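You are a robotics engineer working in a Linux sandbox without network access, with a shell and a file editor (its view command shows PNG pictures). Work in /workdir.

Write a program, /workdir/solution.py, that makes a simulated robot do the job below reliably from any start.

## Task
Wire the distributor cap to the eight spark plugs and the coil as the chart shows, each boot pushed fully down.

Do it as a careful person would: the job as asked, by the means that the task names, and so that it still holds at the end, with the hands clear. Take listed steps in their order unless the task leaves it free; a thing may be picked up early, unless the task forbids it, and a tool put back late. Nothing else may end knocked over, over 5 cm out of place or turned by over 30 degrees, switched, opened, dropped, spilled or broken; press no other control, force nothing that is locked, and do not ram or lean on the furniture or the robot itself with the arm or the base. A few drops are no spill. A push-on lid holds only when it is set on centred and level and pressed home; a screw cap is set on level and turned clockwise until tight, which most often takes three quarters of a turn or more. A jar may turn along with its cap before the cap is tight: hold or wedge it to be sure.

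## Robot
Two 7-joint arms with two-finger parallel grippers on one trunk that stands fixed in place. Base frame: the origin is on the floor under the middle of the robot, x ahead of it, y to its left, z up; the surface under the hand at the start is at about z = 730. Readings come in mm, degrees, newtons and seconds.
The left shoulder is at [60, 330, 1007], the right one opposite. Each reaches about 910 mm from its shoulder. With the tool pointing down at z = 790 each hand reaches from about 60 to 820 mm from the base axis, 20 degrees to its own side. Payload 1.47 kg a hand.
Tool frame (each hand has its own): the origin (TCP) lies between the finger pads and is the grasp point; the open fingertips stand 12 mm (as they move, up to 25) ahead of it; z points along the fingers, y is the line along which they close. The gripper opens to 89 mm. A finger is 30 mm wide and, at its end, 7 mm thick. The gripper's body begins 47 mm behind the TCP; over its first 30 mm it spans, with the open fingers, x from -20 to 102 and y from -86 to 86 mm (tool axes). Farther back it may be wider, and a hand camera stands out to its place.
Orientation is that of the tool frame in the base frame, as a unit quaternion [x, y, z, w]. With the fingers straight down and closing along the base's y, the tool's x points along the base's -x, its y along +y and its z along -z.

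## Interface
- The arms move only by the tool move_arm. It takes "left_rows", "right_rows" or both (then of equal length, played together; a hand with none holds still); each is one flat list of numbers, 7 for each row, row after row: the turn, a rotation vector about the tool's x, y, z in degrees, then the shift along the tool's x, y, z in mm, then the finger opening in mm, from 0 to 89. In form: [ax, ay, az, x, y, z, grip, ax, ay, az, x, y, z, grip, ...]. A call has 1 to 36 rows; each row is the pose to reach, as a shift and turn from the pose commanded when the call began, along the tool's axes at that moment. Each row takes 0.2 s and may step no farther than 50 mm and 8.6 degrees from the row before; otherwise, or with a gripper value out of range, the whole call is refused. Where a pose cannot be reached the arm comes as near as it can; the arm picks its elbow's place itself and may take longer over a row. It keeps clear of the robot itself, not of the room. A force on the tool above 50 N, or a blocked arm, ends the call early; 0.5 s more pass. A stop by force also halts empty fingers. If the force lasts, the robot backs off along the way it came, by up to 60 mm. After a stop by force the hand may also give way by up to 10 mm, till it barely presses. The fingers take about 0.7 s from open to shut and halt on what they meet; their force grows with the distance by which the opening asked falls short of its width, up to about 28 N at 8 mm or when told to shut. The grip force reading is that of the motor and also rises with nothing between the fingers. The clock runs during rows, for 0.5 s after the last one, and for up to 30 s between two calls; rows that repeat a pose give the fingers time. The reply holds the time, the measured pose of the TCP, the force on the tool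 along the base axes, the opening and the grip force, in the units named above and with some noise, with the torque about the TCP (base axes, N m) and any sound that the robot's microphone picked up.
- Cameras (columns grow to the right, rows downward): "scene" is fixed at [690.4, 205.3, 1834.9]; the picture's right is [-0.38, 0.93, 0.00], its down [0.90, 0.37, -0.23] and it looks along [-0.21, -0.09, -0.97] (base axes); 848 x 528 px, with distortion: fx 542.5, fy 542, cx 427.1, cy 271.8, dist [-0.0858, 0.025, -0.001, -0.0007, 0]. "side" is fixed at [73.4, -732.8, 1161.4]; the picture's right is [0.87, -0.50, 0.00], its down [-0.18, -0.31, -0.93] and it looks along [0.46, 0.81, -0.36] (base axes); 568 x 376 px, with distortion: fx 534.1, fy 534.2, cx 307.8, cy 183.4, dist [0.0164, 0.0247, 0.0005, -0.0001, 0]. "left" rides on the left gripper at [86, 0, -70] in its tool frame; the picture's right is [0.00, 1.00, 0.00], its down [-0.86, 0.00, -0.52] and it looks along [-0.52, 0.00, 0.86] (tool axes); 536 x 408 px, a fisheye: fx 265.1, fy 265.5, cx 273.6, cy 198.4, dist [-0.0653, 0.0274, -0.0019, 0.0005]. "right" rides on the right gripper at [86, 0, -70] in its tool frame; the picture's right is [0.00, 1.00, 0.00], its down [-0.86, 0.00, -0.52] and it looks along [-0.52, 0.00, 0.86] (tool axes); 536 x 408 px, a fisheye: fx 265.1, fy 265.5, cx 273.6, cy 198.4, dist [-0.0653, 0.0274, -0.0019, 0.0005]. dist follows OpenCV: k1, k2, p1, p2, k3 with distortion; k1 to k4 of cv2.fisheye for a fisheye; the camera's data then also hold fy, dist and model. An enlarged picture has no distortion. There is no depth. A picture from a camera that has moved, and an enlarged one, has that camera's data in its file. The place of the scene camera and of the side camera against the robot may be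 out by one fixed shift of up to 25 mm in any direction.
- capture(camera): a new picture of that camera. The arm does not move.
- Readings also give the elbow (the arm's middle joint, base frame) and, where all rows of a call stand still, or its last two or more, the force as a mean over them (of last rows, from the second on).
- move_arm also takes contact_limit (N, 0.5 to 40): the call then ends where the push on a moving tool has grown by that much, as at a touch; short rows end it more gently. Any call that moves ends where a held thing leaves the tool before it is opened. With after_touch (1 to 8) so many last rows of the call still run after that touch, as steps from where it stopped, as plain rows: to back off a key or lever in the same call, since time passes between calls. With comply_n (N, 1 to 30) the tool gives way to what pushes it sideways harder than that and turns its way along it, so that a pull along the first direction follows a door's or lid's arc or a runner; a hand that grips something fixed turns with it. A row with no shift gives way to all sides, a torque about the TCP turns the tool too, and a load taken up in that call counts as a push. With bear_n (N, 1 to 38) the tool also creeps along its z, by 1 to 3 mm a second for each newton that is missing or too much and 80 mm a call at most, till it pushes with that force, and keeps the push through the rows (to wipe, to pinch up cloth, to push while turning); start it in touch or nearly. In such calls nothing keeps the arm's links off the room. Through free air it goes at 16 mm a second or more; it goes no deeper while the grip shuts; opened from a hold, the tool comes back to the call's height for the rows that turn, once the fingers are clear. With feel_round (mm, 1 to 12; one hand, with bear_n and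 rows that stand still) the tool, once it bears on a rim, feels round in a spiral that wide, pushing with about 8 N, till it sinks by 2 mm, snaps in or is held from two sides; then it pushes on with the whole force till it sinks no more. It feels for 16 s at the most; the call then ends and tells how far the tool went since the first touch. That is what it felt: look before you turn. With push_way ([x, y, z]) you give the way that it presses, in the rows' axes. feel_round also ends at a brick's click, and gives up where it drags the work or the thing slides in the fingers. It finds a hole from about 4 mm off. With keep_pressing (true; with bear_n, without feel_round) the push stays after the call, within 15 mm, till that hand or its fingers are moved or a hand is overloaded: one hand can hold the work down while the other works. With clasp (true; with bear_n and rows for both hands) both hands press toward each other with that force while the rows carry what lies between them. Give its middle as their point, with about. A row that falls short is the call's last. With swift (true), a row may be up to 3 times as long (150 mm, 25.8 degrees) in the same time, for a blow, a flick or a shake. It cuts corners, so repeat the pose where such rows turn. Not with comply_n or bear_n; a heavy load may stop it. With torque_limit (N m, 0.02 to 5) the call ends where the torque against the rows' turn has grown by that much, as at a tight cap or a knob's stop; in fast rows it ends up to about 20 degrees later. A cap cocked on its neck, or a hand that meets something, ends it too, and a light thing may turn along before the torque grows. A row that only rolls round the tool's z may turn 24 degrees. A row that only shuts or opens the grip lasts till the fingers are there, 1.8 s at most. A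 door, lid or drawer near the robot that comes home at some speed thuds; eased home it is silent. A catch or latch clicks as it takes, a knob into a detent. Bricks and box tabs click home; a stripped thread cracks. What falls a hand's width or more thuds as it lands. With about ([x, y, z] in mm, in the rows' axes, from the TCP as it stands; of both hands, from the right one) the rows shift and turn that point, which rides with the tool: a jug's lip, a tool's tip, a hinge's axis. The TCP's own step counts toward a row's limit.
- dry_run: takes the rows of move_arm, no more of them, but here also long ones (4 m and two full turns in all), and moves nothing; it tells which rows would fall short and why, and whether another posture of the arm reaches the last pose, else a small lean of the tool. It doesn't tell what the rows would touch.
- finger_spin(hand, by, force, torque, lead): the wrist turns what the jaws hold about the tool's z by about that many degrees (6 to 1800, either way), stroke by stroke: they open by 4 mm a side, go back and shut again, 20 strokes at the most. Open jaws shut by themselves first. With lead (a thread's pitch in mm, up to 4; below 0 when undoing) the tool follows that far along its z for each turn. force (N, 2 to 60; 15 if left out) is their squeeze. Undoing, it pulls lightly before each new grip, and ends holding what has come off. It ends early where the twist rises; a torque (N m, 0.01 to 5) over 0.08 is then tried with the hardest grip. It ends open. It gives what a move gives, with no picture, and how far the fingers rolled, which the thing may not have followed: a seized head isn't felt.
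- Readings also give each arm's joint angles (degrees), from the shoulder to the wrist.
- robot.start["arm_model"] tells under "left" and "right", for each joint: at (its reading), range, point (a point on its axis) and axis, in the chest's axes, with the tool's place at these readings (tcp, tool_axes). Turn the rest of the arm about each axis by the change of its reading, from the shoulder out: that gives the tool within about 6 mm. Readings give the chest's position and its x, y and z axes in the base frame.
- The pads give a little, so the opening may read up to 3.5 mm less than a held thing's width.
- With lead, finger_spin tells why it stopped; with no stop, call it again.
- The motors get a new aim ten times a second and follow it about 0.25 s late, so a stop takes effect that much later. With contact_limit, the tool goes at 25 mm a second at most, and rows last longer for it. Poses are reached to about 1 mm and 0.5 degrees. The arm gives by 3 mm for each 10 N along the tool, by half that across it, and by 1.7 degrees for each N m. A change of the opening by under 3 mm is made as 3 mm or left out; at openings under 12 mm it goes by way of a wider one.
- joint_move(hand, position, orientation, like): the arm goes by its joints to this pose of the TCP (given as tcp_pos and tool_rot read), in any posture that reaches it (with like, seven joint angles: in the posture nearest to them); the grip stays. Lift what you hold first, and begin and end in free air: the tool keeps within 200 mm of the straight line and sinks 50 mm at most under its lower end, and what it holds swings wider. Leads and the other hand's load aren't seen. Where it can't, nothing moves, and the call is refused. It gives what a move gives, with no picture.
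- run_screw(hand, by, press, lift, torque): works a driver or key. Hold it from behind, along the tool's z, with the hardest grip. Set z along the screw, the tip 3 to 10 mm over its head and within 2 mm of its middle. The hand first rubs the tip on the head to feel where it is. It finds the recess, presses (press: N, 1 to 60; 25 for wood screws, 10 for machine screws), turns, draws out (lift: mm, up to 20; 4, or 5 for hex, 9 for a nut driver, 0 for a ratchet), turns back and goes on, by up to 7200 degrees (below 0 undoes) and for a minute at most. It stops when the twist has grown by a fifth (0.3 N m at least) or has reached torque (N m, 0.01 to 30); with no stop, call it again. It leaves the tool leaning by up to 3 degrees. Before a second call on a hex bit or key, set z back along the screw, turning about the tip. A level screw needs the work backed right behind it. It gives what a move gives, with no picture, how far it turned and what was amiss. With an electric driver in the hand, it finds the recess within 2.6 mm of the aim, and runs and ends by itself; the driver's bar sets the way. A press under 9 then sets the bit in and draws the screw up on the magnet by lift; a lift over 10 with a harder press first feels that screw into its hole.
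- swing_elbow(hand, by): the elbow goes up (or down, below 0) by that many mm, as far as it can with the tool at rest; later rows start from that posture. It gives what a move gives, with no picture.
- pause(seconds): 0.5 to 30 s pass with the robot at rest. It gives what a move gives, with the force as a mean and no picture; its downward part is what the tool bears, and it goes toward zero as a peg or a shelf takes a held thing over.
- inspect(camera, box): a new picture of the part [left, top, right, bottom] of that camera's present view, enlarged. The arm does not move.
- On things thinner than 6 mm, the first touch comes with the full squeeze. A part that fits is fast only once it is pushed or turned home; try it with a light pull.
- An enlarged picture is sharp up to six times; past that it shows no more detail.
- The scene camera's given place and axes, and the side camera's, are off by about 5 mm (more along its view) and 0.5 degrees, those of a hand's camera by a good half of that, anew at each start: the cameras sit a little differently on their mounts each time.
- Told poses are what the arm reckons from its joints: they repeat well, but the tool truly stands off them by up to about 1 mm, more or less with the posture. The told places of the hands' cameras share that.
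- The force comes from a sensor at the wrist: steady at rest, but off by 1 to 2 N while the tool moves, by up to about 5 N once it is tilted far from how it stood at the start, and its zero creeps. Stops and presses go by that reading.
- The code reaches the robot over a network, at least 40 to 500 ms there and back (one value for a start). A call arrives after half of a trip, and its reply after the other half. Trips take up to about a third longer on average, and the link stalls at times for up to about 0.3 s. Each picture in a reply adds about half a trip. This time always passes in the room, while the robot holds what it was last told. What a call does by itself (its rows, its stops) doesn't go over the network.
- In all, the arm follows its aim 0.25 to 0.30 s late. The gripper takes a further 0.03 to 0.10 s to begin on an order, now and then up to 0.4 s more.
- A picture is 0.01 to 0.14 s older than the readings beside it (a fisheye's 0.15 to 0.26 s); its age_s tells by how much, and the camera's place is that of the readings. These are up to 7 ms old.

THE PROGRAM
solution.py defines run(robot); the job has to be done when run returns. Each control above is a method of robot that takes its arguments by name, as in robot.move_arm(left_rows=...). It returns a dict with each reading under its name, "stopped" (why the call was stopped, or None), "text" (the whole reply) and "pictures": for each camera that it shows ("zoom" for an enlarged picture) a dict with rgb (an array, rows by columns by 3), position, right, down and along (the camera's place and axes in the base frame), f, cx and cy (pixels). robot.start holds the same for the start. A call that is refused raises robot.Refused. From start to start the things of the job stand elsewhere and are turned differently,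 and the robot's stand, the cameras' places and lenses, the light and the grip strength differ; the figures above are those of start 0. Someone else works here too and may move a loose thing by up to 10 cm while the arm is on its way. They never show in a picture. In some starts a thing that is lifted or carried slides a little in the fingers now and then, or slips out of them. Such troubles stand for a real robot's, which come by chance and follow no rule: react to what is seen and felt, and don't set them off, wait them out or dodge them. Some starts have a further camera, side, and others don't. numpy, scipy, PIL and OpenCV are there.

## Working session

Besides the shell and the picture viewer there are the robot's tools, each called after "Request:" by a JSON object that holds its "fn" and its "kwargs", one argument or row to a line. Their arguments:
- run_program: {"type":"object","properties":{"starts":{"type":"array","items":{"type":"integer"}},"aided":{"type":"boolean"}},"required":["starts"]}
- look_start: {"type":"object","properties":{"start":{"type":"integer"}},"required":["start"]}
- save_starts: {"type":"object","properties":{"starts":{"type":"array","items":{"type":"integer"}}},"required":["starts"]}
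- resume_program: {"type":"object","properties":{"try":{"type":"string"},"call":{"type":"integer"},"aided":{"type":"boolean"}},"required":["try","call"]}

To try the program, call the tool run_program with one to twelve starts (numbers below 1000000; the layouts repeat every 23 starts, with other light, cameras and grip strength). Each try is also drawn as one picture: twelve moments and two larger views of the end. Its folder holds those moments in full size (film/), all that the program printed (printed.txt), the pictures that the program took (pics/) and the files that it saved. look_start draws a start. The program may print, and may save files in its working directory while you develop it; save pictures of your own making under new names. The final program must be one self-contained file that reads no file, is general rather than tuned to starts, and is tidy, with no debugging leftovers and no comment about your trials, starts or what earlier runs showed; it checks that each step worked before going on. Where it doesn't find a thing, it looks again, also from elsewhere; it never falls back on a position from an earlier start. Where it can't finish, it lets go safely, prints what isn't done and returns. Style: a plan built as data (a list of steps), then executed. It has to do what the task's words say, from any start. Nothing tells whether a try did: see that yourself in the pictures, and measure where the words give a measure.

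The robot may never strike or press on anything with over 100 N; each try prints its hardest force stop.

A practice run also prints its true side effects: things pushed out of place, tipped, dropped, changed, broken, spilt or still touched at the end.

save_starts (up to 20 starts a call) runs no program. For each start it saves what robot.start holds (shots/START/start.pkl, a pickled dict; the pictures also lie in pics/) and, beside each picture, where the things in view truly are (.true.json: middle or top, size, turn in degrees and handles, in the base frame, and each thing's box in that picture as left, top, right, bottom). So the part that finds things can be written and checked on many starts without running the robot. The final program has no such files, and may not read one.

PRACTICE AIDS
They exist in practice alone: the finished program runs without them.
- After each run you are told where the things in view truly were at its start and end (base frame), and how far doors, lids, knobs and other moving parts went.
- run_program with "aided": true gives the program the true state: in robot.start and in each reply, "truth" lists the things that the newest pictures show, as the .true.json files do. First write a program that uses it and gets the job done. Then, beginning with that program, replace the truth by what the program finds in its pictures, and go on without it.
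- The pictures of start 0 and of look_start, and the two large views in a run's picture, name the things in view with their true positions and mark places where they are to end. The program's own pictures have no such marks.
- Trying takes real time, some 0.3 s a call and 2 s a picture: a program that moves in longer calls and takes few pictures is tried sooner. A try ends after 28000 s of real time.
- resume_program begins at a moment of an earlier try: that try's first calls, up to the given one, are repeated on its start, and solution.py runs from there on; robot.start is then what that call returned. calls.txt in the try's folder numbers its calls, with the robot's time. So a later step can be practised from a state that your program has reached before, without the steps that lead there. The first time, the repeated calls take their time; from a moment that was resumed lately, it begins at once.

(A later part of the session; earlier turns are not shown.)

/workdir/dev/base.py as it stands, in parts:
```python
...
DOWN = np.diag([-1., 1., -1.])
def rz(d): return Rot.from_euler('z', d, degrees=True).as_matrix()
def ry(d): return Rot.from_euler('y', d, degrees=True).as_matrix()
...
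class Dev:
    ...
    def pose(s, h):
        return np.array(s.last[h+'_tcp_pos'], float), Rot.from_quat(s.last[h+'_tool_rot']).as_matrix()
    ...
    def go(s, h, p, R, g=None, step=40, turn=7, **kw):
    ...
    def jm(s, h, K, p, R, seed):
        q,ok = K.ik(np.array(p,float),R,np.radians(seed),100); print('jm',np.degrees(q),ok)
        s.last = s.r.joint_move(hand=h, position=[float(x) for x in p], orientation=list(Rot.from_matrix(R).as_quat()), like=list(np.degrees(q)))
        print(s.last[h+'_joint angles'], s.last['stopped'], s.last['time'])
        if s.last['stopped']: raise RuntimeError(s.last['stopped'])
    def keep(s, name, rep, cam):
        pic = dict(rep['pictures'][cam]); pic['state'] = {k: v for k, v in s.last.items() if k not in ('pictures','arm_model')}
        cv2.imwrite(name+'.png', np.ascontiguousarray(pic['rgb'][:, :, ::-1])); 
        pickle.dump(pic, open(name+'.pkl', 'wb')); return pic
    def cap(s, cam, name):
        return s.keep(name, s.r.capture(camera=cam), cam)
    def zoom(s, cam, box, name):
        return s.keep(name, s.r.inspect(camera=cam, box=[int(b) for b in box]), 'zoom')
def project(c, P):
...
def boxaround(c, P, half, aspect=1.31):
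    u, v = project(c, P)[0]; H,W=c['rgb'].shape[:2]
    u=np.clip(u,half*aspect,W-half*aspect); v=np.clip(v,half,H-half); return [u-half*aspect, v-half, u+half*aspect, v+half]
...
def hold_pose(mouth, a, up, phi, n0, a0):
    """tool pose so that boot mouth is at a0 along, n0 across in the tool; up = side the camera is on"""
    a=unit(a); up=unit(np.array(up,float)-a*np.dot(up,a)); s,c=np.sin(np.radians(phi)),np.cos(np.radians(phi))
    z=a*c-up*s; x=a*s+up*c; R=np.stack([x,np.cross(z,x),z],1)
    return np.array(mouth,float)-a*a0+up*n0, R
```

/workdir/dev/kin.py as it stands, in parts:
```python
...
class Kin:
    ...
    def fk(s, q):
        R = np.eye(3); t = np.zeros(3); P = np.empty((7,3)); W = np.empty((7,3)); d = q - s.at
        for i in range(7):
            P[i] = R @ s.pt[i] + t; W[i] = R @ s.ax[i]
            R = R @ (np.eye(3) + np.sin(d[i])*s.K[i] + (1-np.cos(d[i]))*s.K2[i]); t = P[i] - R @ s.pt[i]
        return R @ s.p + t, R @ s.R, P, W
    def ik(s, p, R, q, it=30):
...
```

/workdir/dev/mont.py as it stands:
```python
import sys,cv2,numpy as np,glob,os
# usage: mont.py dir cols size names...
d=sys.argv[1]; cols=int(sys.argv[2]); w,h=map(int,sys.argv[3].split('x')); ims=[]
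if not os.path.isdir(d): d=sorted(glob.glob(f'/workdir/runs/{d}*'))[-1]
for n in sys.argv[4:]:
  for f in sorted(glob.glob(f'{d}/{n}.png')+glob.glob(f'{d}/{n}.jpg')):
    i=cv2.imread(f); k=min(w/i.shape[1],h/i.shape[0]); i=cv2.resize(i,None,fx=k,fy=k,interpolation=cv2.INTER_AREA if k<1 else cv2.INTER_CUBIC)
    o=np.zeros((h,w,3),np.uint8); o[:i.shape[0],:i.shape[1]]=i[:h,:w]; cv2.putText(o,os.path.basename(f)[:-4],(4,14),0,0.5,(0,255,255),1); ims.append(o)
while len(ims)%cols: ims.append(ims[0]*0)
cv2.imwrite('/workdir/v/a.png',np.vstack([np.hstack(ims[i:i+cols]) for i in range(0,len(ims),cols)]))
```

View /workdir/v/a.png

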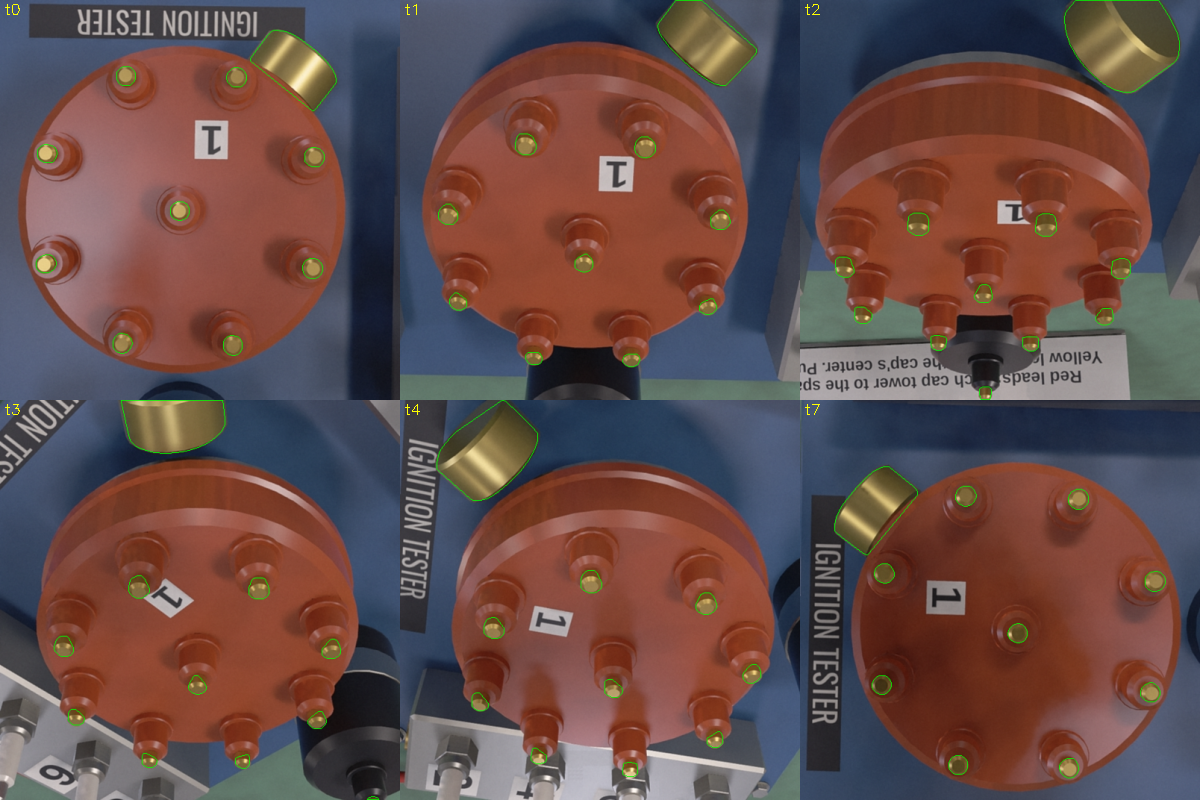

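```bash
cd /workdir; cat > dev/e4.py <<'EOF'
def run(robot):
    d = Dev(robot); d.grip['right']=0
    a=np.radians(-1.54-22.5); T=np.array([422.9+48.3*np.cos(a),99.1+48.3*np.sin(a),828.])
    def at(h): return hold_pose(T+[0,0,h],[0,0,-1],[1,0,0],30,15.5,31)
    def truth(name):
        c=robot.capture(camera='side'); print([ (t['centre'],t['tilt'],t['yaw']) for t in c['truth'] if 'boot' in t['name'] and t['centre'][2]>760]); 
        c=d.keep(name+'s',c,'side'); d.zoom('side',boxaround(c,T+[0,0,10],32),name)
    d.go('right',*at(150)); d.go('right',*at(5)); d.last=robot.pause(seconds=1); print(T); truth('i0')
    c=d.cap('right','h0'); d.zoom('right',boxaround(c,T,50,1),'h0z')
    for h in [-3,-6,-9,-12,-15,-18,-21,-24,-27]:
        r=d.go('right',*at(h)); print('   h',h,'mouth z',r['right_tcp_pos'][2]-31, [k for k in r if 'sound' in k], r['text'].split('\n')[-1][:100])
        if r['right_wrist_force'][2]>30: break
    truth('i1'); d.zoom('right',boxaround(c,T,50,1),'h1z')
    p,R=d.pose('right'); d.go('right',p,R,32); truth('i2')
    d.go('right',p-R[:,2]*80,R); d.last=robot.pause(seconds=1); truth('i3'); d.cap('scene','c3')
EOF
cat dev/base.py dev/kin.py dev/e4.py > solution.py
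```

```text
(no output)
```

Request:
{"fn": "resume_program", "kwargs": {
  "try": "006_start0",
  "call": 29,
  "aided": true
}}

```text
start 0: the program ran to its end; ended at 47 s after 26 calls; force stops 0; side effects: none; picture: runs/007_start0/film.png
truly, at the start (base frame, mm): red plug lead middle [536.0, 310.0, 735.0]; long grey boot middle [378.0, 302.0, 739.0], turned -87.0 degrees; short black boot middle [686.0, 318.0, 741.0], turned -87.0 degrees; red plug lead middle [448.0, -106.0, 735.0]; long grey boot middle [290.0, -101.0, 739.0], turned -92.0 degrees; short black boot middle [598.0, -111.0, 741.0], turned -92.0 degrees; red plug lead middle [569.0, 389.0, 737.0]; long grey boot middle [419.0, 340.0, 739.0], turned -75.0 degrees; short black boot middle [712.0, 436.0, 741.0], turned -69.0 degrees; red plug lead middle [451.0, -169.0, 735.0]; long grey boot middle [293.0, -158.0, 739.0], turned -94.0 degrees; short black boot middle [601.0, -179.0, 741.0], turned -94.0 degrees; red plug lead middle [472.0, 397.0, 735.0]; long grey boot middle [315.0, 416.0, 739.0], turned -92.0 degrees; short black boot middle [617.0, 361.0, 741.0], turned -109.0 degrees; red plug lead middle [517.0, -237.0, 735.0]
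truly, at the end (base frame, mm): red plug lead middle [536.0, 310.0, 735.0]; long grey boot middle [378.0, 302.0, 739.0], turned -87.0 degrees; short black boot middle [686.0, 318.0, 741.0], turned -87.0 degrees; red plug lead middle [448.0, -106.0, 735.0]; long grey boot middle [290.0, -101.0, 739.0], turned -92.0 degrees; short black boot middle [598.0, -111.0, 741.0], turned -92.0 degrees; red plug lead middle [569.0, 389.0, 737.0]; long grey boot middle [419.0, 340.0, 739.0], turned -75.0 degrees; short black boot middle [712.0, 436.0, 741.0], turned -69.0 degrees; red plug lead middle [388.0, 112.0, 843.0]; long grey boot middle [348.0, 75.0, 756.0], turned -132.0 degrees; short black boot middle [468.0, 80.0, 829.0], turned -88.0 degrees; red plug lead middle [472.0, 397.0, 735.0]; long grey boot middle [315.0, 416.0, 739.0], turned -92.0 degrees; short black boot middle [617.0, 361.0, 741.0], turned -109.0 degrees; red plug lead middle [517.0, -237.0, 735.0]
go right [ 482.51   79.42 1009.  ] -> [ 481.6   61.3 1009.7] rot err 0.46 t 29.9 F [0.2, 0.4, -0.2] w 15.9 28.0 None real 9.5 []
go right [482.51  79.42 864.  ] -> [482.5  78.6 864.9] rot err 0.21 t 31.4 F [0.1, 0.7, -0.1] w 20.4 28.6 None real 7.4 []
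[467.01  79.42 828.  ]
[([347.0, 66.0, 762.0], 50, -107.0), ([466.0, 79.0, 852.0], 1, -89.0)]
go right [482.51  79.42 856.  ] -> [482.1  80.  855.4] rot err 0.17 t 34.7 F [0.1, 0.4, -0.2] w 22.8 27.7 None real 2.7 []
   h -3 mouth z 824.4 [] chest axes: [[1.0, 0.0, 0.0], [0.0, 1.0, 0.0], [0.0, 0.0, 1.0]]
go right [482.51  79.42 853.  ] -> [482.8  79.1 853.3] rot err 0.17 t 35.6 F [0.0, 0.2, -0.2] w 22.8 27.6 None real 3.2 []
   h -6 mouth z 822.3 [] chest axes: [[1.0, 0.0, 0.0], [0.0, 1.0, 0.0], [0.0, 0.0, 1.0]]
go right [482.51  79.42 850.  ] -> [483.3  79.2 850.7] rot err 0.12 t 36.5 F [1.8, 0.8, 1.0] w 22.8 28.2 None real 2.9 []
   h -9 mouth z 819.7 [] chest axes: [[1.0, 0.0, 0.0], [0.0, 1.0, 0.0], [0.0, 0.0, 1.0]]
go right [482.51  79.42 847.  ] -> [483.3  79.6 849.5] rot err 0.37 t 37.3 F [1.7, -0.8, 5.1] w 22.8 28.1 None real 2.7 []
   h -12 mouth z 818.5 [] chest axes: [[1.0, 0.0, 0.0], [0.0, 1.0, 0.0001], [0.0, -0.0001, 1.0]]
go right [482.51  79.42 844.  ] -> [483.1  79.2 848.5] rot err 0.33 t 38.2 F [1.8, -1.7, 12.7] w 22.8 27.5 None real 2.6 []
   h -15 mouth z 817.5 [] chest axes: [[1.0, 0.0, 0.0002], [0.0, 1.0, 0.0001], [-0.0002, -0.0001, 1.0]]
go right [482.51  79.42 841.  ] -> [483.4  79.4 846.6] rot err 0.42 t 39.0 F [2.0, -3.6, 21.1] w 22.8 28.5 None real 2.9 []
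   h -18 mouth z 815.6 [] chest axes: [[1.0, 0.0, 0.0003], [0.0, 1.0, 0.0001], [-0.0003, -0.0001, 1.0]]
go right [482.51  79.42 838.  ] -> [483.5  79.5 841.4] rot err 0.12 t 39.9 F [2.9, -5.5, 27.1] w 22.8 27.5 None real 2.7 []
   h -21 mouth z 810.4 [] heard: snap
go right [482.51  79.42 835.  ] -> [483.5  79.5 841.2] rot err 0.27 t 40.7 F [1.6, -8.0, 36.7] w 22.8 27.9 None real 3.2 []
   h -24 mouth z 810.2 [] chest axes: [[1.0, 0.0, 0.0005], [0.0, 1.0, 0.0003], [-0.0005, -0.0003, 1.0]]
[([468.0, 80.0, 829.0], 0, -88.0)]
go right [483.5  79.5 841.2] -> [483.5  79.5 841.2] rot err 0.16 t 43.3 F [0.1, 0.2, -0.1] w 32.1 0.1 None real 3.7 []
[([468.0, 80.0, 829.0], 0, -88.0)]
go right [523.39  79.15 910.55] -> [514.5  79.7 881.6] rot err 0.44 t 44.8 F [0.2, 0.1, -0.3] w 32.1 0.1 None real 1.4 []
[([468.0, 80.0, 829.0], 0, -88.0)]
```

```bash
cd /workdir; python3 dev/mont.py 007 3 568x400 i0 h0z i1 h1z i2 i3 i3s c3 h0
```

```text
(no output)
```

View /workdir/v/a.png

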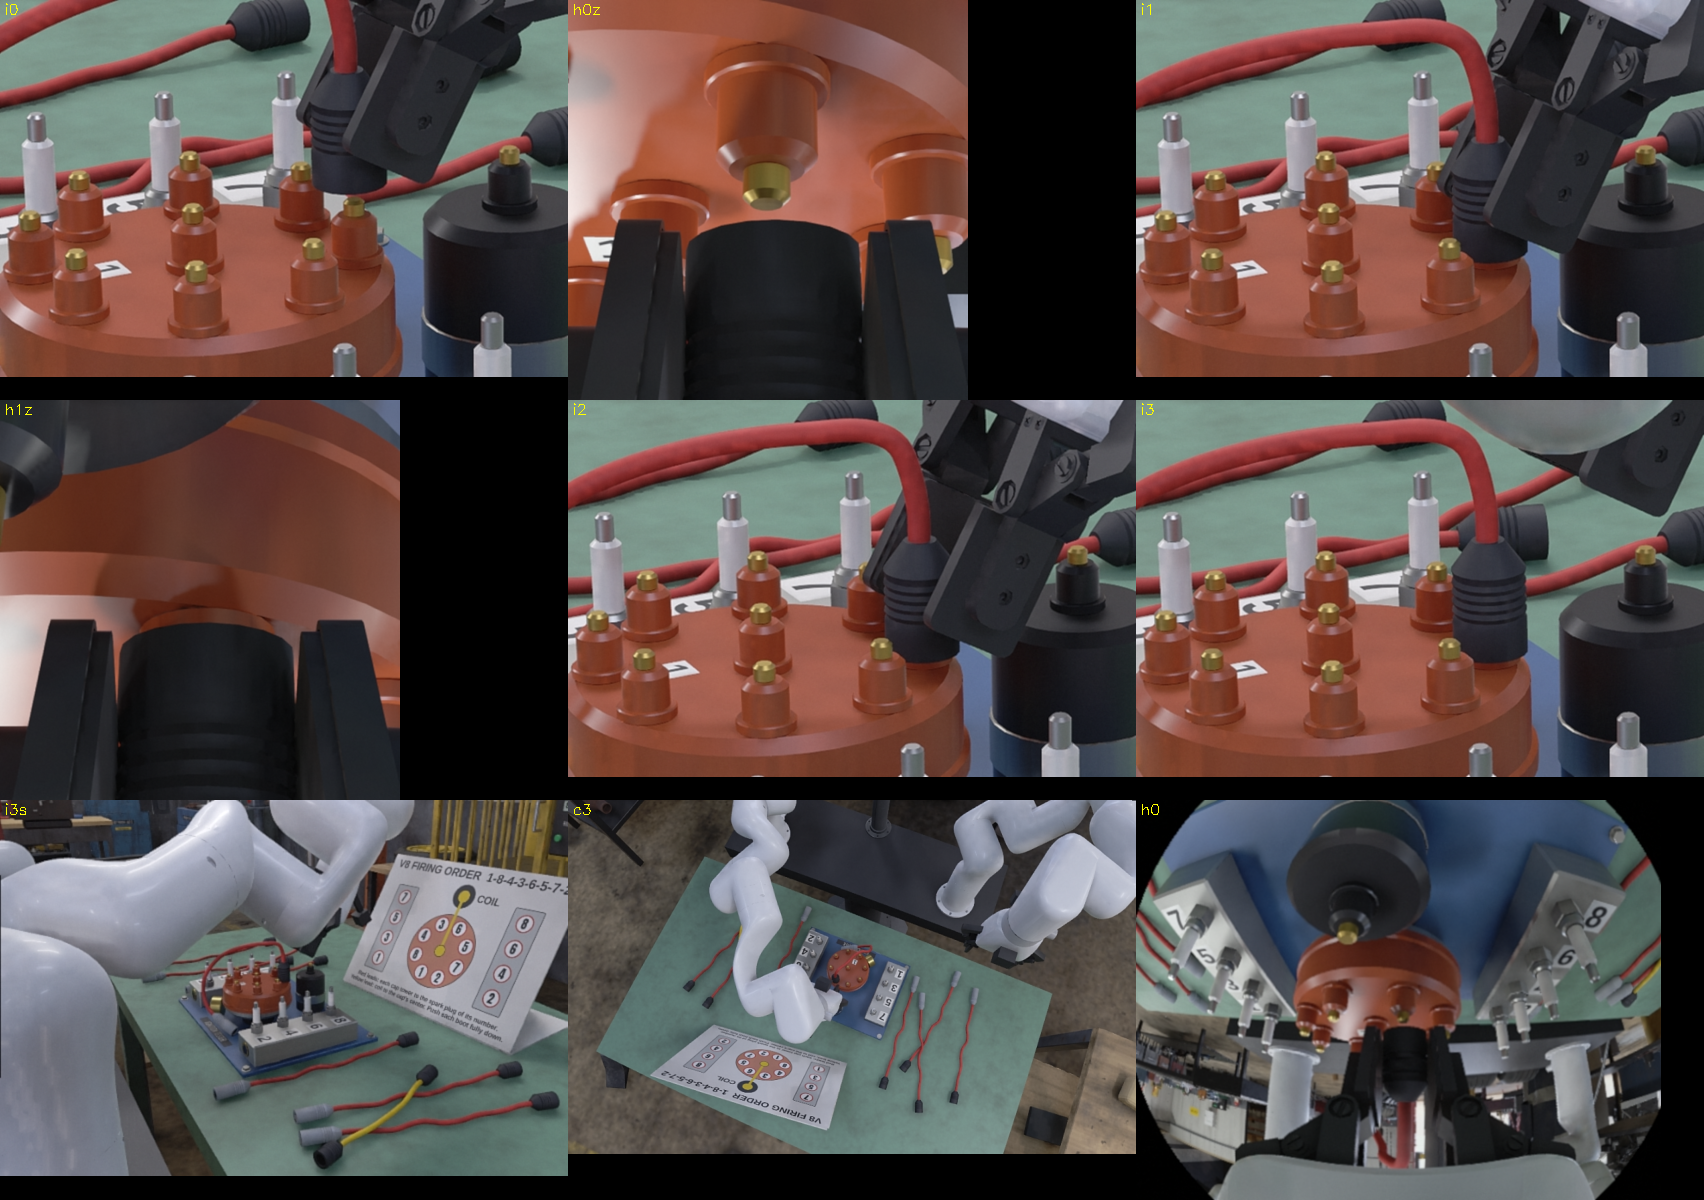

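```bash
cd /workdir
python3 - <<'EOF'
import pickle,json,numpy as np,cv2
exec(open('/workdir/dev/base.py').read())
for i in range(23):
    s=pickle.load(open(f'/workdir/shots/{i}/start.pkl','rb')); out=[]
    for cam in ('left','right'):
        c=s['pictures'][cam]; im=c['rgb'].astype(float)+2; r,g,b=im.transpose(2,0,1)
        gr=np.log(g/r); m=(gr>0.15)&(np.log(g/b)>-0.05)&(g>40)
        red=np.log(r/g)>0.55
        out.append((np.median(im[m],0), np.median(im[red&(r>60)],0), round(c['f']), c['rgb'].shape[:2]))
    print(i,*out[0],'|',*out[1][:2], s['pictures']['scene']['position'])
EOF
```

```text
0 [102. 124. 111.] [122.  61.  53.] 265 (408, 536) | [100. 128. 117.] [113.  58.  53.] [ 690.4  205.3 1834.9]
1 [111. 138. 128.] [127.  64.  57.] 265 (408, 536) | [105. 128. 115.] [102.  47.  37.] [ 681.3  247.4 1828.5]
2 [ 92. 112.  98.] [120.  60.  53.] 265 (408, 536) | [108. 130. 117.] [107.  52.  42.] [ 229.8 -142.1 1816.1]
3 [125. 153. 137.] [154.  83.  67.] 265 (408, 536) | [132. 163. 148.] [120.  57.  50.] [ 781.4  -48.8 1832.2]
4 [129. 164. 157.] [164.  85.  81.] 265 (408, 536) | [117. 151. 146.] [116.  57.  54.] [ 750.   452.7 2123.2]
5 [110. 136. 121.] [137.  72.  59.] 265 (408, 536) | [116. 144. 135.] [146.  76.  70.] [ 544.4  431.5 1817.3]
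6 [103. 132. 121.] [123.  68.  56.] 265 (408, 536) | [ 98. 130. 120.] [107.  57.  43.] [ 729.9  260.  1828. ]
7 [ 85. 104.  93.] [106.  52.  45.] 265 (408, 536) | [108. 131. 116.] [118.  58.  43.] [ 740.7  220.  1791.7]
8 [109. 139. 130.] [142.  77.  61.] 265 (408, 536) | [ 97. 122. 115.] [103.  53.  50.] [ 256.1  270.9 2133.6]
9 [113. 143. 129.] [132.  71.  60.] 265 (408, 536) | [ 84. 107.  96.] [99. 51. 43.] [ 733.8 -359.5 1818.2]
10 [123. 149. 134.] [148.  75.  67.] 265 (408, 536) | [111. 138. 129.] [104.  49.  42.] [ 875.6  -12.3 2149.6]
11 [101. 130. 123.] [120.  64.  59.] 265 (408, 536) | [138. 173. 159.] [131.5  63.   58. ] [ 605.2  110.3 1836.3]
12 [126. 152. 132.] [147.  77.  66.] 265 (408, 536) | [129. 158. 140.] [121.  57.  46.] [ 711.8   29.5 1857.5]
13 [108. 135. 125.] [138.  74.  57.] 265 (408, 536) | [113. 140. 126.] [109.  49.  41.] [ 334.2  250.8 1800.4]
14 [116. 147. 133.] [142.  74.  68.] 265 (408, 536) | [114. 149. 137.] [111.  55.  48.] [ 726.8  105.8 1810.4]
15 [110. 136. 126.] [138.  74.  65.] 265 (408, 536) | [126. 156. 146.] [119.  62.  49.] [ 610.1 -296.7 1808.1]
16 [105. 133. 118.] [134.  72.  56.] 265 (408, 536) | [101. 131. 121.] [96. 44. 40.] [ 733.1  -31.3 1883.4]
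17 [119. 147. 130.] [157.  85.  66.] 265 (408, 536) | [110. 141. 128.] [110.  51.  46.] [ 383.3  282.3 1838.9]
18 [107. 138. 128.] [140.  77.  61.] 265 (408, 536) | [ 97. 122. 111.] [123.  64.  56.] [ 403.2  275.6 1844.6]
19 [103. 124. 117.] [133.  68.  59.] 265 (408, 536) | [ 84. 108. 103.] [91. 47. 40.] [ 541.4  459.7 1817.7]
20 [127. 159. 148.] [152.  84.  70.] 265 (408, 536) | [103. 125. 114.] [98. 46. 34.] [ 389.3   81.8 1842.3]
21 [111. 139. 130.] [140.  75.  66.] 265 (408, 536) | [121. 155. 142.] [119.  60.  54.] [ 745.8  264.8 1783.7]
22 [129. 160. 149.] [160.  85.  74.] 265 (408, 536) | [144. 168. 145.] [184.  96.  75.] [ 664.5  118.9 1853.4]
```

```bash
cd /workdir; cat > dev/t4.py <<'EOF'
exec(open('/workdir/dev/base.py').read())
for i in range(23):
    s=pickle.load(open(f'/workdir/shots/{i}/start.pkl','rb'))
    c=s['pictures']['left']
    xs,ys=np.meshgrid(np.arange(200,900,2.),np.arange(-250,400,2.),indexing='ij')
    def top(z):
        uv=project(c,np.c_[xs.ravel(),ys.ravel(),np.full(xs.size,z)]).astype(np.float32).reshape(*xs.shape,2)
        return cv2.remap(c['rgb'],uv[...,0],uv[...,1],cv2.INTER_LINEAR).astype(float)+2
    r,g,b=top(808).transpose(2,0,1); m=(np.log(r/g)>0.3).astype(np.uint8)
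    m=cv2.morphologyEx(m,cv2.MORPH_CLOSE,np.ones((9,9))); D=cv2.distanceTransform(m,cv2.DIST_L2,5); k=D.argmax()
    r,g,b=top(738).transpose(2,0,1); bl=(np.log(b/r)>0.4)&(b>50)&(np.hypot(xs-xs.flat[k],ys-ys.flat[k])<220)
    bl=cv2.morphologyEx(bl.astype(np.uint8),cv2.MORPH_OPEN,np.ones((3,3)))>0
    rect=cv2.minAreaRect(np.c_[xs[bl],ys[bl]].astype(np.float32))
    print(i,xs.flat[k],ys.flat[k],D.max()*2,np.round(rect[0]),np.round(rect[1]),round((rect[2]+45)%90-45))
EOF
python3 dev/t4.py
```

```text
0 200.0 -206.0 39.544193 [329. -38.] [24. 18.] 0
1 518.0 38.0 44.3938 [526.  35.] [303. 250.] -3
2 466.0 18.0 59.531788 [494.  -6.] [247. 252.] 6
3 504.0 -52.0 58.32559 [532. -69.] [288. 250.] -14
4 502.0 22.0 37.175194 [508.  33.] [251. 310.] 9
5 476.0 166.0 59.919388 [506. 148.] [254. 266.] 4
6 464.0 46.0 58.32559 [494.  43.] [246. 299.] 5
7 448.0 110.0 57.59379 [474. 112.] [242. 299.] 8
8 538.0 -36.0 57.59379 [569. -53.] [318. 249.] -10
9 514.0 -8.0 39.575195 [517.  -8.] [300. 247.] -5
10 430.0 -104.0 59.919388 [ 454. -112.] [300. 249.] -9
11 502.0 80.0 38.3938 [505.  80.] [300. 249.] -2
12 858.0 62.0 33.181396 [0. 0.] [0. 0.] 0
13 200.0 -250.0 73.119385 [0. 0.] [0. 0.] 0
14 460.0 -12.0 57.59379 [485. -15.] [243. 299.] 3
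15 486.0 0.0 59.144188 [512.  -6.] [301. 247.] -4
16 200.0 -250.0 70.0 [ 380. -132.] [4. 4.] 0
17 520.0 118.0 57.11939 [544.  88.] [239. 247.] -13
18 510.0 70.0 59.187588 [544.  63.] [308. 253.] -6
19 522.0 48.0 59.919388 [545.  60.] [248. 319.] 15
20 468.0 68.0 58.0 [497.  45.] [264. 250.] -8
21 476.0 40.0 59.11939 [506.  39.] [250. 302.] 6
22 528.0 62.0 58.32559 [558.  65.] [251. 300.] 8
```

```bash
cd /workdir; cat > dev/t5.py <<'EOF'
exec(open('/workdir/dev/base.py').read()); exec(open('/workdir/dev/kin.py').read())
s=pickle.load(open('shots/0/start.pkl','rb')); K=Kin(s,'left')
def tool(yaw,tilt): return rz(yaw)@ry(-tilt)@DOWN   # tilt>0: points away from camera side
def track(q,p0,R0,p1,R1):
    w=Rot.from_matrix(R0.T@R1).as_rotvec(); n=int(max(np.linalg.norm(p1-p0)/25,np.degrees(np.linalg.norm(w))/5))+1; good=True
    for t in np.arange(1,n+1)/n:
        q,ok=K.ik(p0+(p1-p0)*t,R0@Rot.from_rotvec(w*t).as_matrix(),q); good&=ok
    return q,good
def chain(seed,poses,name):
    q,ok=K.ik(*poses[0],np.radians(seed),100); print(name,np.degrees(q).round(),ok)
    for a,b in zip(poses,poses[1:]):
        q,ok=track(q,*a,*b); P=K.fk(q)[2]; print('    ',b[0].round(),np.degrees(q).round(),ok,'elbow',P[3].round(),'wrist',P[5].round())
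A=np.array
for cx,cy in [(420,-105),(420,166),(540,-105),(540,130)]:
    print('cap',cx,cy)
    chain([20,0,0,100,0,80,30],[(A([cx+0,cy+280,1000.]),tool(180,-31)),(A([cx-100,cy+380,760.]),tool(180,10)),(A([cx-50,cy+300,1000.]),tool(150,10)),(A([cx,cy+150,1200.]),tool(90,-45)@np.eye(3)),(A([cx,cy+130,835.]),tool(90,-75))],'holder')
    chain([40,-10,-10,110,0,60,-140],[(A([cx-60,cy+40,1090.]),tool(0,30)),(A([cx,cy,1020.]),tool(0,30)),(A([cx+45,cy-18,840.]),tool(0,30)),(A([cx-45,cy-18,840.]),tool(-15,30))],'catch')
EOF
python3 dev/t5.py
```

```text
cap 420 -105
holder [ 20. -36.   8. 154. -16.  35.  39.] True
     [320. 275. 760.] [ 25.  -4. -15. 162.   1.  32.   9.] True elbow [  91.  330. 1303.] wrist [ 289.  288. 1016.]
     [ 370.  195. 1000.] [ 34. -19.  -8. 129.  -3.  80.  -3.] True elbow [  28.  361. 1301.] wrist [ 340.  207. 1256.]
     [ 420.   45. 1200.] [ 56. -22. -28. 112.  31.  67. -70.] True elbow [  43.  400. 1296.] wrist [ 349.  238. 1356.]
     [420.  25. 835.] [  62.   30.  -49.  140.  108.   91. -155.] True elbow [ 179.  191. 1242.] wrist [388. 245. 966.]
catch [  47.   -9.   15.  113.  -27.   63. -108.] True
     [ 420. -105. 1020.] [  45.    5.   14.  109.  -34.   54. -104.] True elbow [ 106.  265. 1294.] wrist [ 281.  -31. 1225.]
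     [ 465. -123.  840.] [ 46.  27.   8. 109. -51.  36. -87.] True elbow [ 178.  197. 1246.] wrist [ 345.  -47. 1055.]
     [ 375. -123.  840.] [ 48.  17.  11. 124. -57.  28. -88.] True elbow [ 143.  223. 1272.] wrist [ 278.  -18. 1055.]
cap 420 166
holder [  6. -44. -28. 157. -16.  35.  -9.] True
     [320. 546. 760.] [ 12.   9. -47. 149.   2.  33. -37.] True elbow [ 147.  351. 1291.] wrist [ 303.  500. 1014.]
     [ 370.  466. 1000.] [ 22. -27. -35. 131. -21.  80. -33.] True elbow [ -14.  393. 1288.] wrist [ 332.  440. 1254.]
     [ 420.  316. 1200.] [ 57. -38. -55. 106.  14.  92. -82.] True elbow [  12.  485. 1257.] wrist [ 345.  498. 1367.]
     [420. 296. 835.] [  83.  -61. -113.  136.   12.   57. -124.] True elbow [  74.  599. 1133.] wrist [357. 524. 939.]
catch [  36.  -53.   -3.  147.  -21.   61. -139.] True
     [ 420.  166. 1020.] [  34.  -35.   -4.  149.  -26.   42. -133.] True elbow [ -41.  403. 1277.] wrist [ 251.  221. 1208.]
     [465. 148. 840.] [ 15.  -1.   6. 148. -69.  11. -93.] True elbow [ 106.  312. 1300.] wrist [ 339.  224. 1052.]
     [375. 148. 840.] [  16.  -14.    4.  164.  -76.    2. -100.] True elbow [  37.  332. 1304.] wrist [ 264.  255. 1047.]
cap 540 -105
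holder [ 17. -12.   3. 135. -20.  29.  36.] True
     [440. 275. 760.] [ 15.  14.  -7. 138.   5.  39.   4.] True elbow [ 177.  306. 1280.] wrist [ 408.  280. 1016.]
     [ 490.  195. 1000.] [ 20.   3.  -2. 106.  -2.  80. -11.] True elbow [ 125.  308. 1297.] wrist [ 456.  198. 1256.]
     [ 540.   45. 1200.] [ 19.   4.  -5.  87.  45.  79. -81.] True elbow [ 131.  311. 1295.] wrist [ 465.  228. 1366.]
     [540.  25. 835.] [  12.   35.   -2.  115.   92.   72. -149.] True elbow [ 265.  288. 1219.] wrist [500. 247. 962.]
catch [  46.    4.    5.  101.  -27.   59. -118.] True
     [ 540. -105. 1020.] [  45.   19.    4.   92.  -30.   52. -116.] True elbow [ 159.  225. 1267.] wrist [ 388.  -37. 1217.]
     [ 585. -123.  840.] [  46.   39.   -1.   90.  -38.   34. -107.] True elbow [ 219.  169. 1201.] wrist [ 443.  -50. 1043.]
     [ 495. -123.  840.] [  47.   27.    0.  111.  -45.   22. -108.] True elbow [ 182.  197. 1244.] wrist [ 375.  -16. 1042.]
cap 540 130
holder [ 13. -17. -23. 140.  -2.  25.  -9.] True
     [440. 510. 760.] [  7.  21. -31. 131.  11.  41. -31.] True elbow [ 210.  338. 1264.] wrist [ 419.  471. 1014.]
     [ 490.  430. 1000.] [ 19.  -0. -28. 111.  -7.  77. -38.] True elbow [ 109.  340. 1300.] wrist [ 453.  398. 1253.]
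     [ 540.  280. 1200.] [  16.    7.  -36.   82.   48.  105. -102.] True elbow [ 144.  338. 1292.] wrist [ 466.  443. 1386.]
     [540. 260. 835.] [   4.   41.  -28.  110.   77.  100. -153.] True elbow [ 288.  336. 1199.] wrist [506. 481. 964.]
catch [  35.  -26.   -8.  132.  -22.   49. -142.] True
     [ 540.  130. 1020.] [  35.   -9.   -8.  128.  -24.   36. -137.] True elbow [  68.  334. 1305.] wrist [ 368.  182. 1206.]
     [585. 112. 840.] [  35.   18.  -14.  127.  -43.   10. -117.] True elbow [ 182.  261. 1270.] wrist [ 432.  180. 1037.]
     [495. 112. 840.] [  38.    7.  -17.  143.  -57.    1. -117.] True elbow [ 136.  292. 1292.] wrist [ 364.  217. 1036.]
```

```bash
mkdir -p /workdir/src; cd /workdir; cat > src/p1_geometry.py <<'EOF'
"""Wires a V8 distributor cap to its eight spark plugs and the coil, with two arms."""
from dataclasses import dataclass
from itertools import product

import cv2
import numpy as np
from scipy.optimize import least_squares
from scipy.spatial.transform import Rotation

# ---------------------------------------------------------------- geometry (mm, degrees)

UP = np.array([0.0, 0.0, 1.0])
FINGERS_DOWN = np.diag([-1.0, 1.0, -1.0])


class Trouble(Exception):
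    """A step did not work; the message says what was seen or felt."""


def vec(*values):
    return np.array(values, float)


def unit(v):
    return v / np.maximum(np.linalg.norm(v, axis=-1, keepdims=True), 1e-9)


def length(v):
    return np.linalg.norm(v, axis=-1)


def square_to(v, axis):
    """The unit part of v that is square to axis."""
    return unit(v - axis * np.sum(v * axis, axis=-1, keepdims=True))


def angle_between(a, b):
    return float(np.degrees(np.arccos(np.clip(unit(a) @ unit(b), -1, 1))))


def turn(axis, degrees):
    return Rotation.from_rotvec(np.asarray(axis, float) * degrees, degrees=True).as_matrix()


def turn_vector(matrix):
    return Rotation.from_matrix(matrix).as_rotvec(degrees=True)


def heading(degrees):
    return vec(np.cos(np.radians(degrees)), np.sin(np.radians(degrees)), 0)


def attitude(yaw, tilt):
    """Fingers down, tipped away from the camera's side by tilt; at yaw 0 the camera is on the robot's side."""
    return turn(UP, yaw) @ turn((0, 1, 0), -tilt) @ FINGERS_DOWN


@dataclass
class Pose:
    p: np.ndarray
    R: np.ndarray

    def out(self, local):
        return np.asarray(local, float) @ self.R.T + self.p

    def into(self, points):
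        return (np.asarray(points, float) - self.p) @ self.R

    def moved(self, shift):
        return Pose(self.p + shift, self.R)

    def backed(self, distance):
        return self.moved(-distance * self.R[:, 2])

    def toward(self, other, share):
        return Pose(self.p + share * (other.p - self.p), self.R @ turn(turn_vector(self.R.T @ other.R), share))

    def gap(self, other):
        return float(length(other.p - self.p)), float(length(turn_vector(self.R.T @ other.R)))

EOF
cat > dev/e5.py <<'EOF'
def run(robot):
    d = Dev(robot); K={h:Kin(robot.start,h) for h in ('left','right')}; S={'left':1,'right':-1}
    def tool(h,yaw,tilt): return rz(yaw*S[h])@ry(-tilt)@DOWN
    def look(h,at,yaw,tilt,dist):
        R=tool(h,yaw,tilt); return np.array(at,float)-dist*(R@[-0.5156,0,0.8569])-R@[86,0,-70.], R
    A=np.array
    for h in K:
        p,R=d.pose(h); d.go(h,[430,330*S[h],1100],R)
        d.jm(h,K[h],*look(h,[480,330*S[h],730],180,-31,430),[5,-20,0,130,0,40,0]); 
    for h in K:
        c=d.cap(h,h+'_sv'); d.zoom(h,[60,10,480,330],h+'_svz')
    d.cap('scene','scene')
    h='left'; d.go(h,*look(h,[470,30,730],180,-31,430)); c=d.cap(h,'find')
    xs,ys=np.meshgrid(np.arange(330,650,2.),np.arange(-200,260,2.),indexing='ij')
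    uv=project(c,np.c_[xs.ravel(),ys.ravel(),np.full(xs.size,808)]).astype(np.float32).reshape(*xs.shape,2)
    r,g,b=(cv2.remap(c['rgb'],uv[...,0],uv[...,1],cv2.INTER_LINEAR).astype(float)+2).transpose(2,0,1)
    m=cv2.morphologyEx((np.log(r/g)>0.2).astype(np.uint8),cv2.MORPH_CLOSE,np.ones((11,11))); D=cv2.distanceTransform(m,cv2.DIST_L2,5); k=D.argmax()
    C=A([xs.flat[k],ys.flat[k],826]); print('cap',C,D.max()*2)
    for h in K:
        for k,(yaw,tilt,dist) in enumerate([(180,-31,300),(180,0,190),(90,-70,260),(90,10,300),(20,28,240),(20,-31,190)]):
            p,R=look(h,C+[15,0,0],yaw,tilt,dist)
            if k==0: d.go(h,p+[0,0,60],R)
            d.go(h,p,R); print(d.last[h+'_joint angles']); d.last=robot.pause(seconds=0.5); print('   settled',d.pose(h)[0]-p)
            c=dict(robot.start['pictures'][h]); p,R=d.pose(h); c['position']=p+R@[86,0,-70.]; c['right']=R[:,1]; c['down']=R@[-0.8569,0,-0.5156]; c['along']=R@[-0.5156,0,0.8569]
            d.zoom(h,boxaround(c,C+[15,0,0],min(190,265*np.arctan(115/dist)),1),f'{h}_c{k}')
            if k in(0,2,3,4): d.zoom(h,[40,0,500,330],f'{h}_w{k}')
        d.go(h,p+[0,0,150],R); d.go(h,[430,330*S[h],1100],tool(h,90,0)); 
        d.go(h,*look(h,C+[-50,280*S[h],-90],180,-31,330)); d.zoom(h,[60,10,480,330],h+'_near')
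        d.go(h,*look(h,C+[-50,280*S[h],-90],180,0,250)); d.zoom(h,[60,10,480,330],h+'_near2')
        d.go(h,[380,430*S[h],1100],tool(h,180,0))
EOF
cat dev/base.py dev/kin.py dev/e5.py > solution.py
```

```text
(no output)
```

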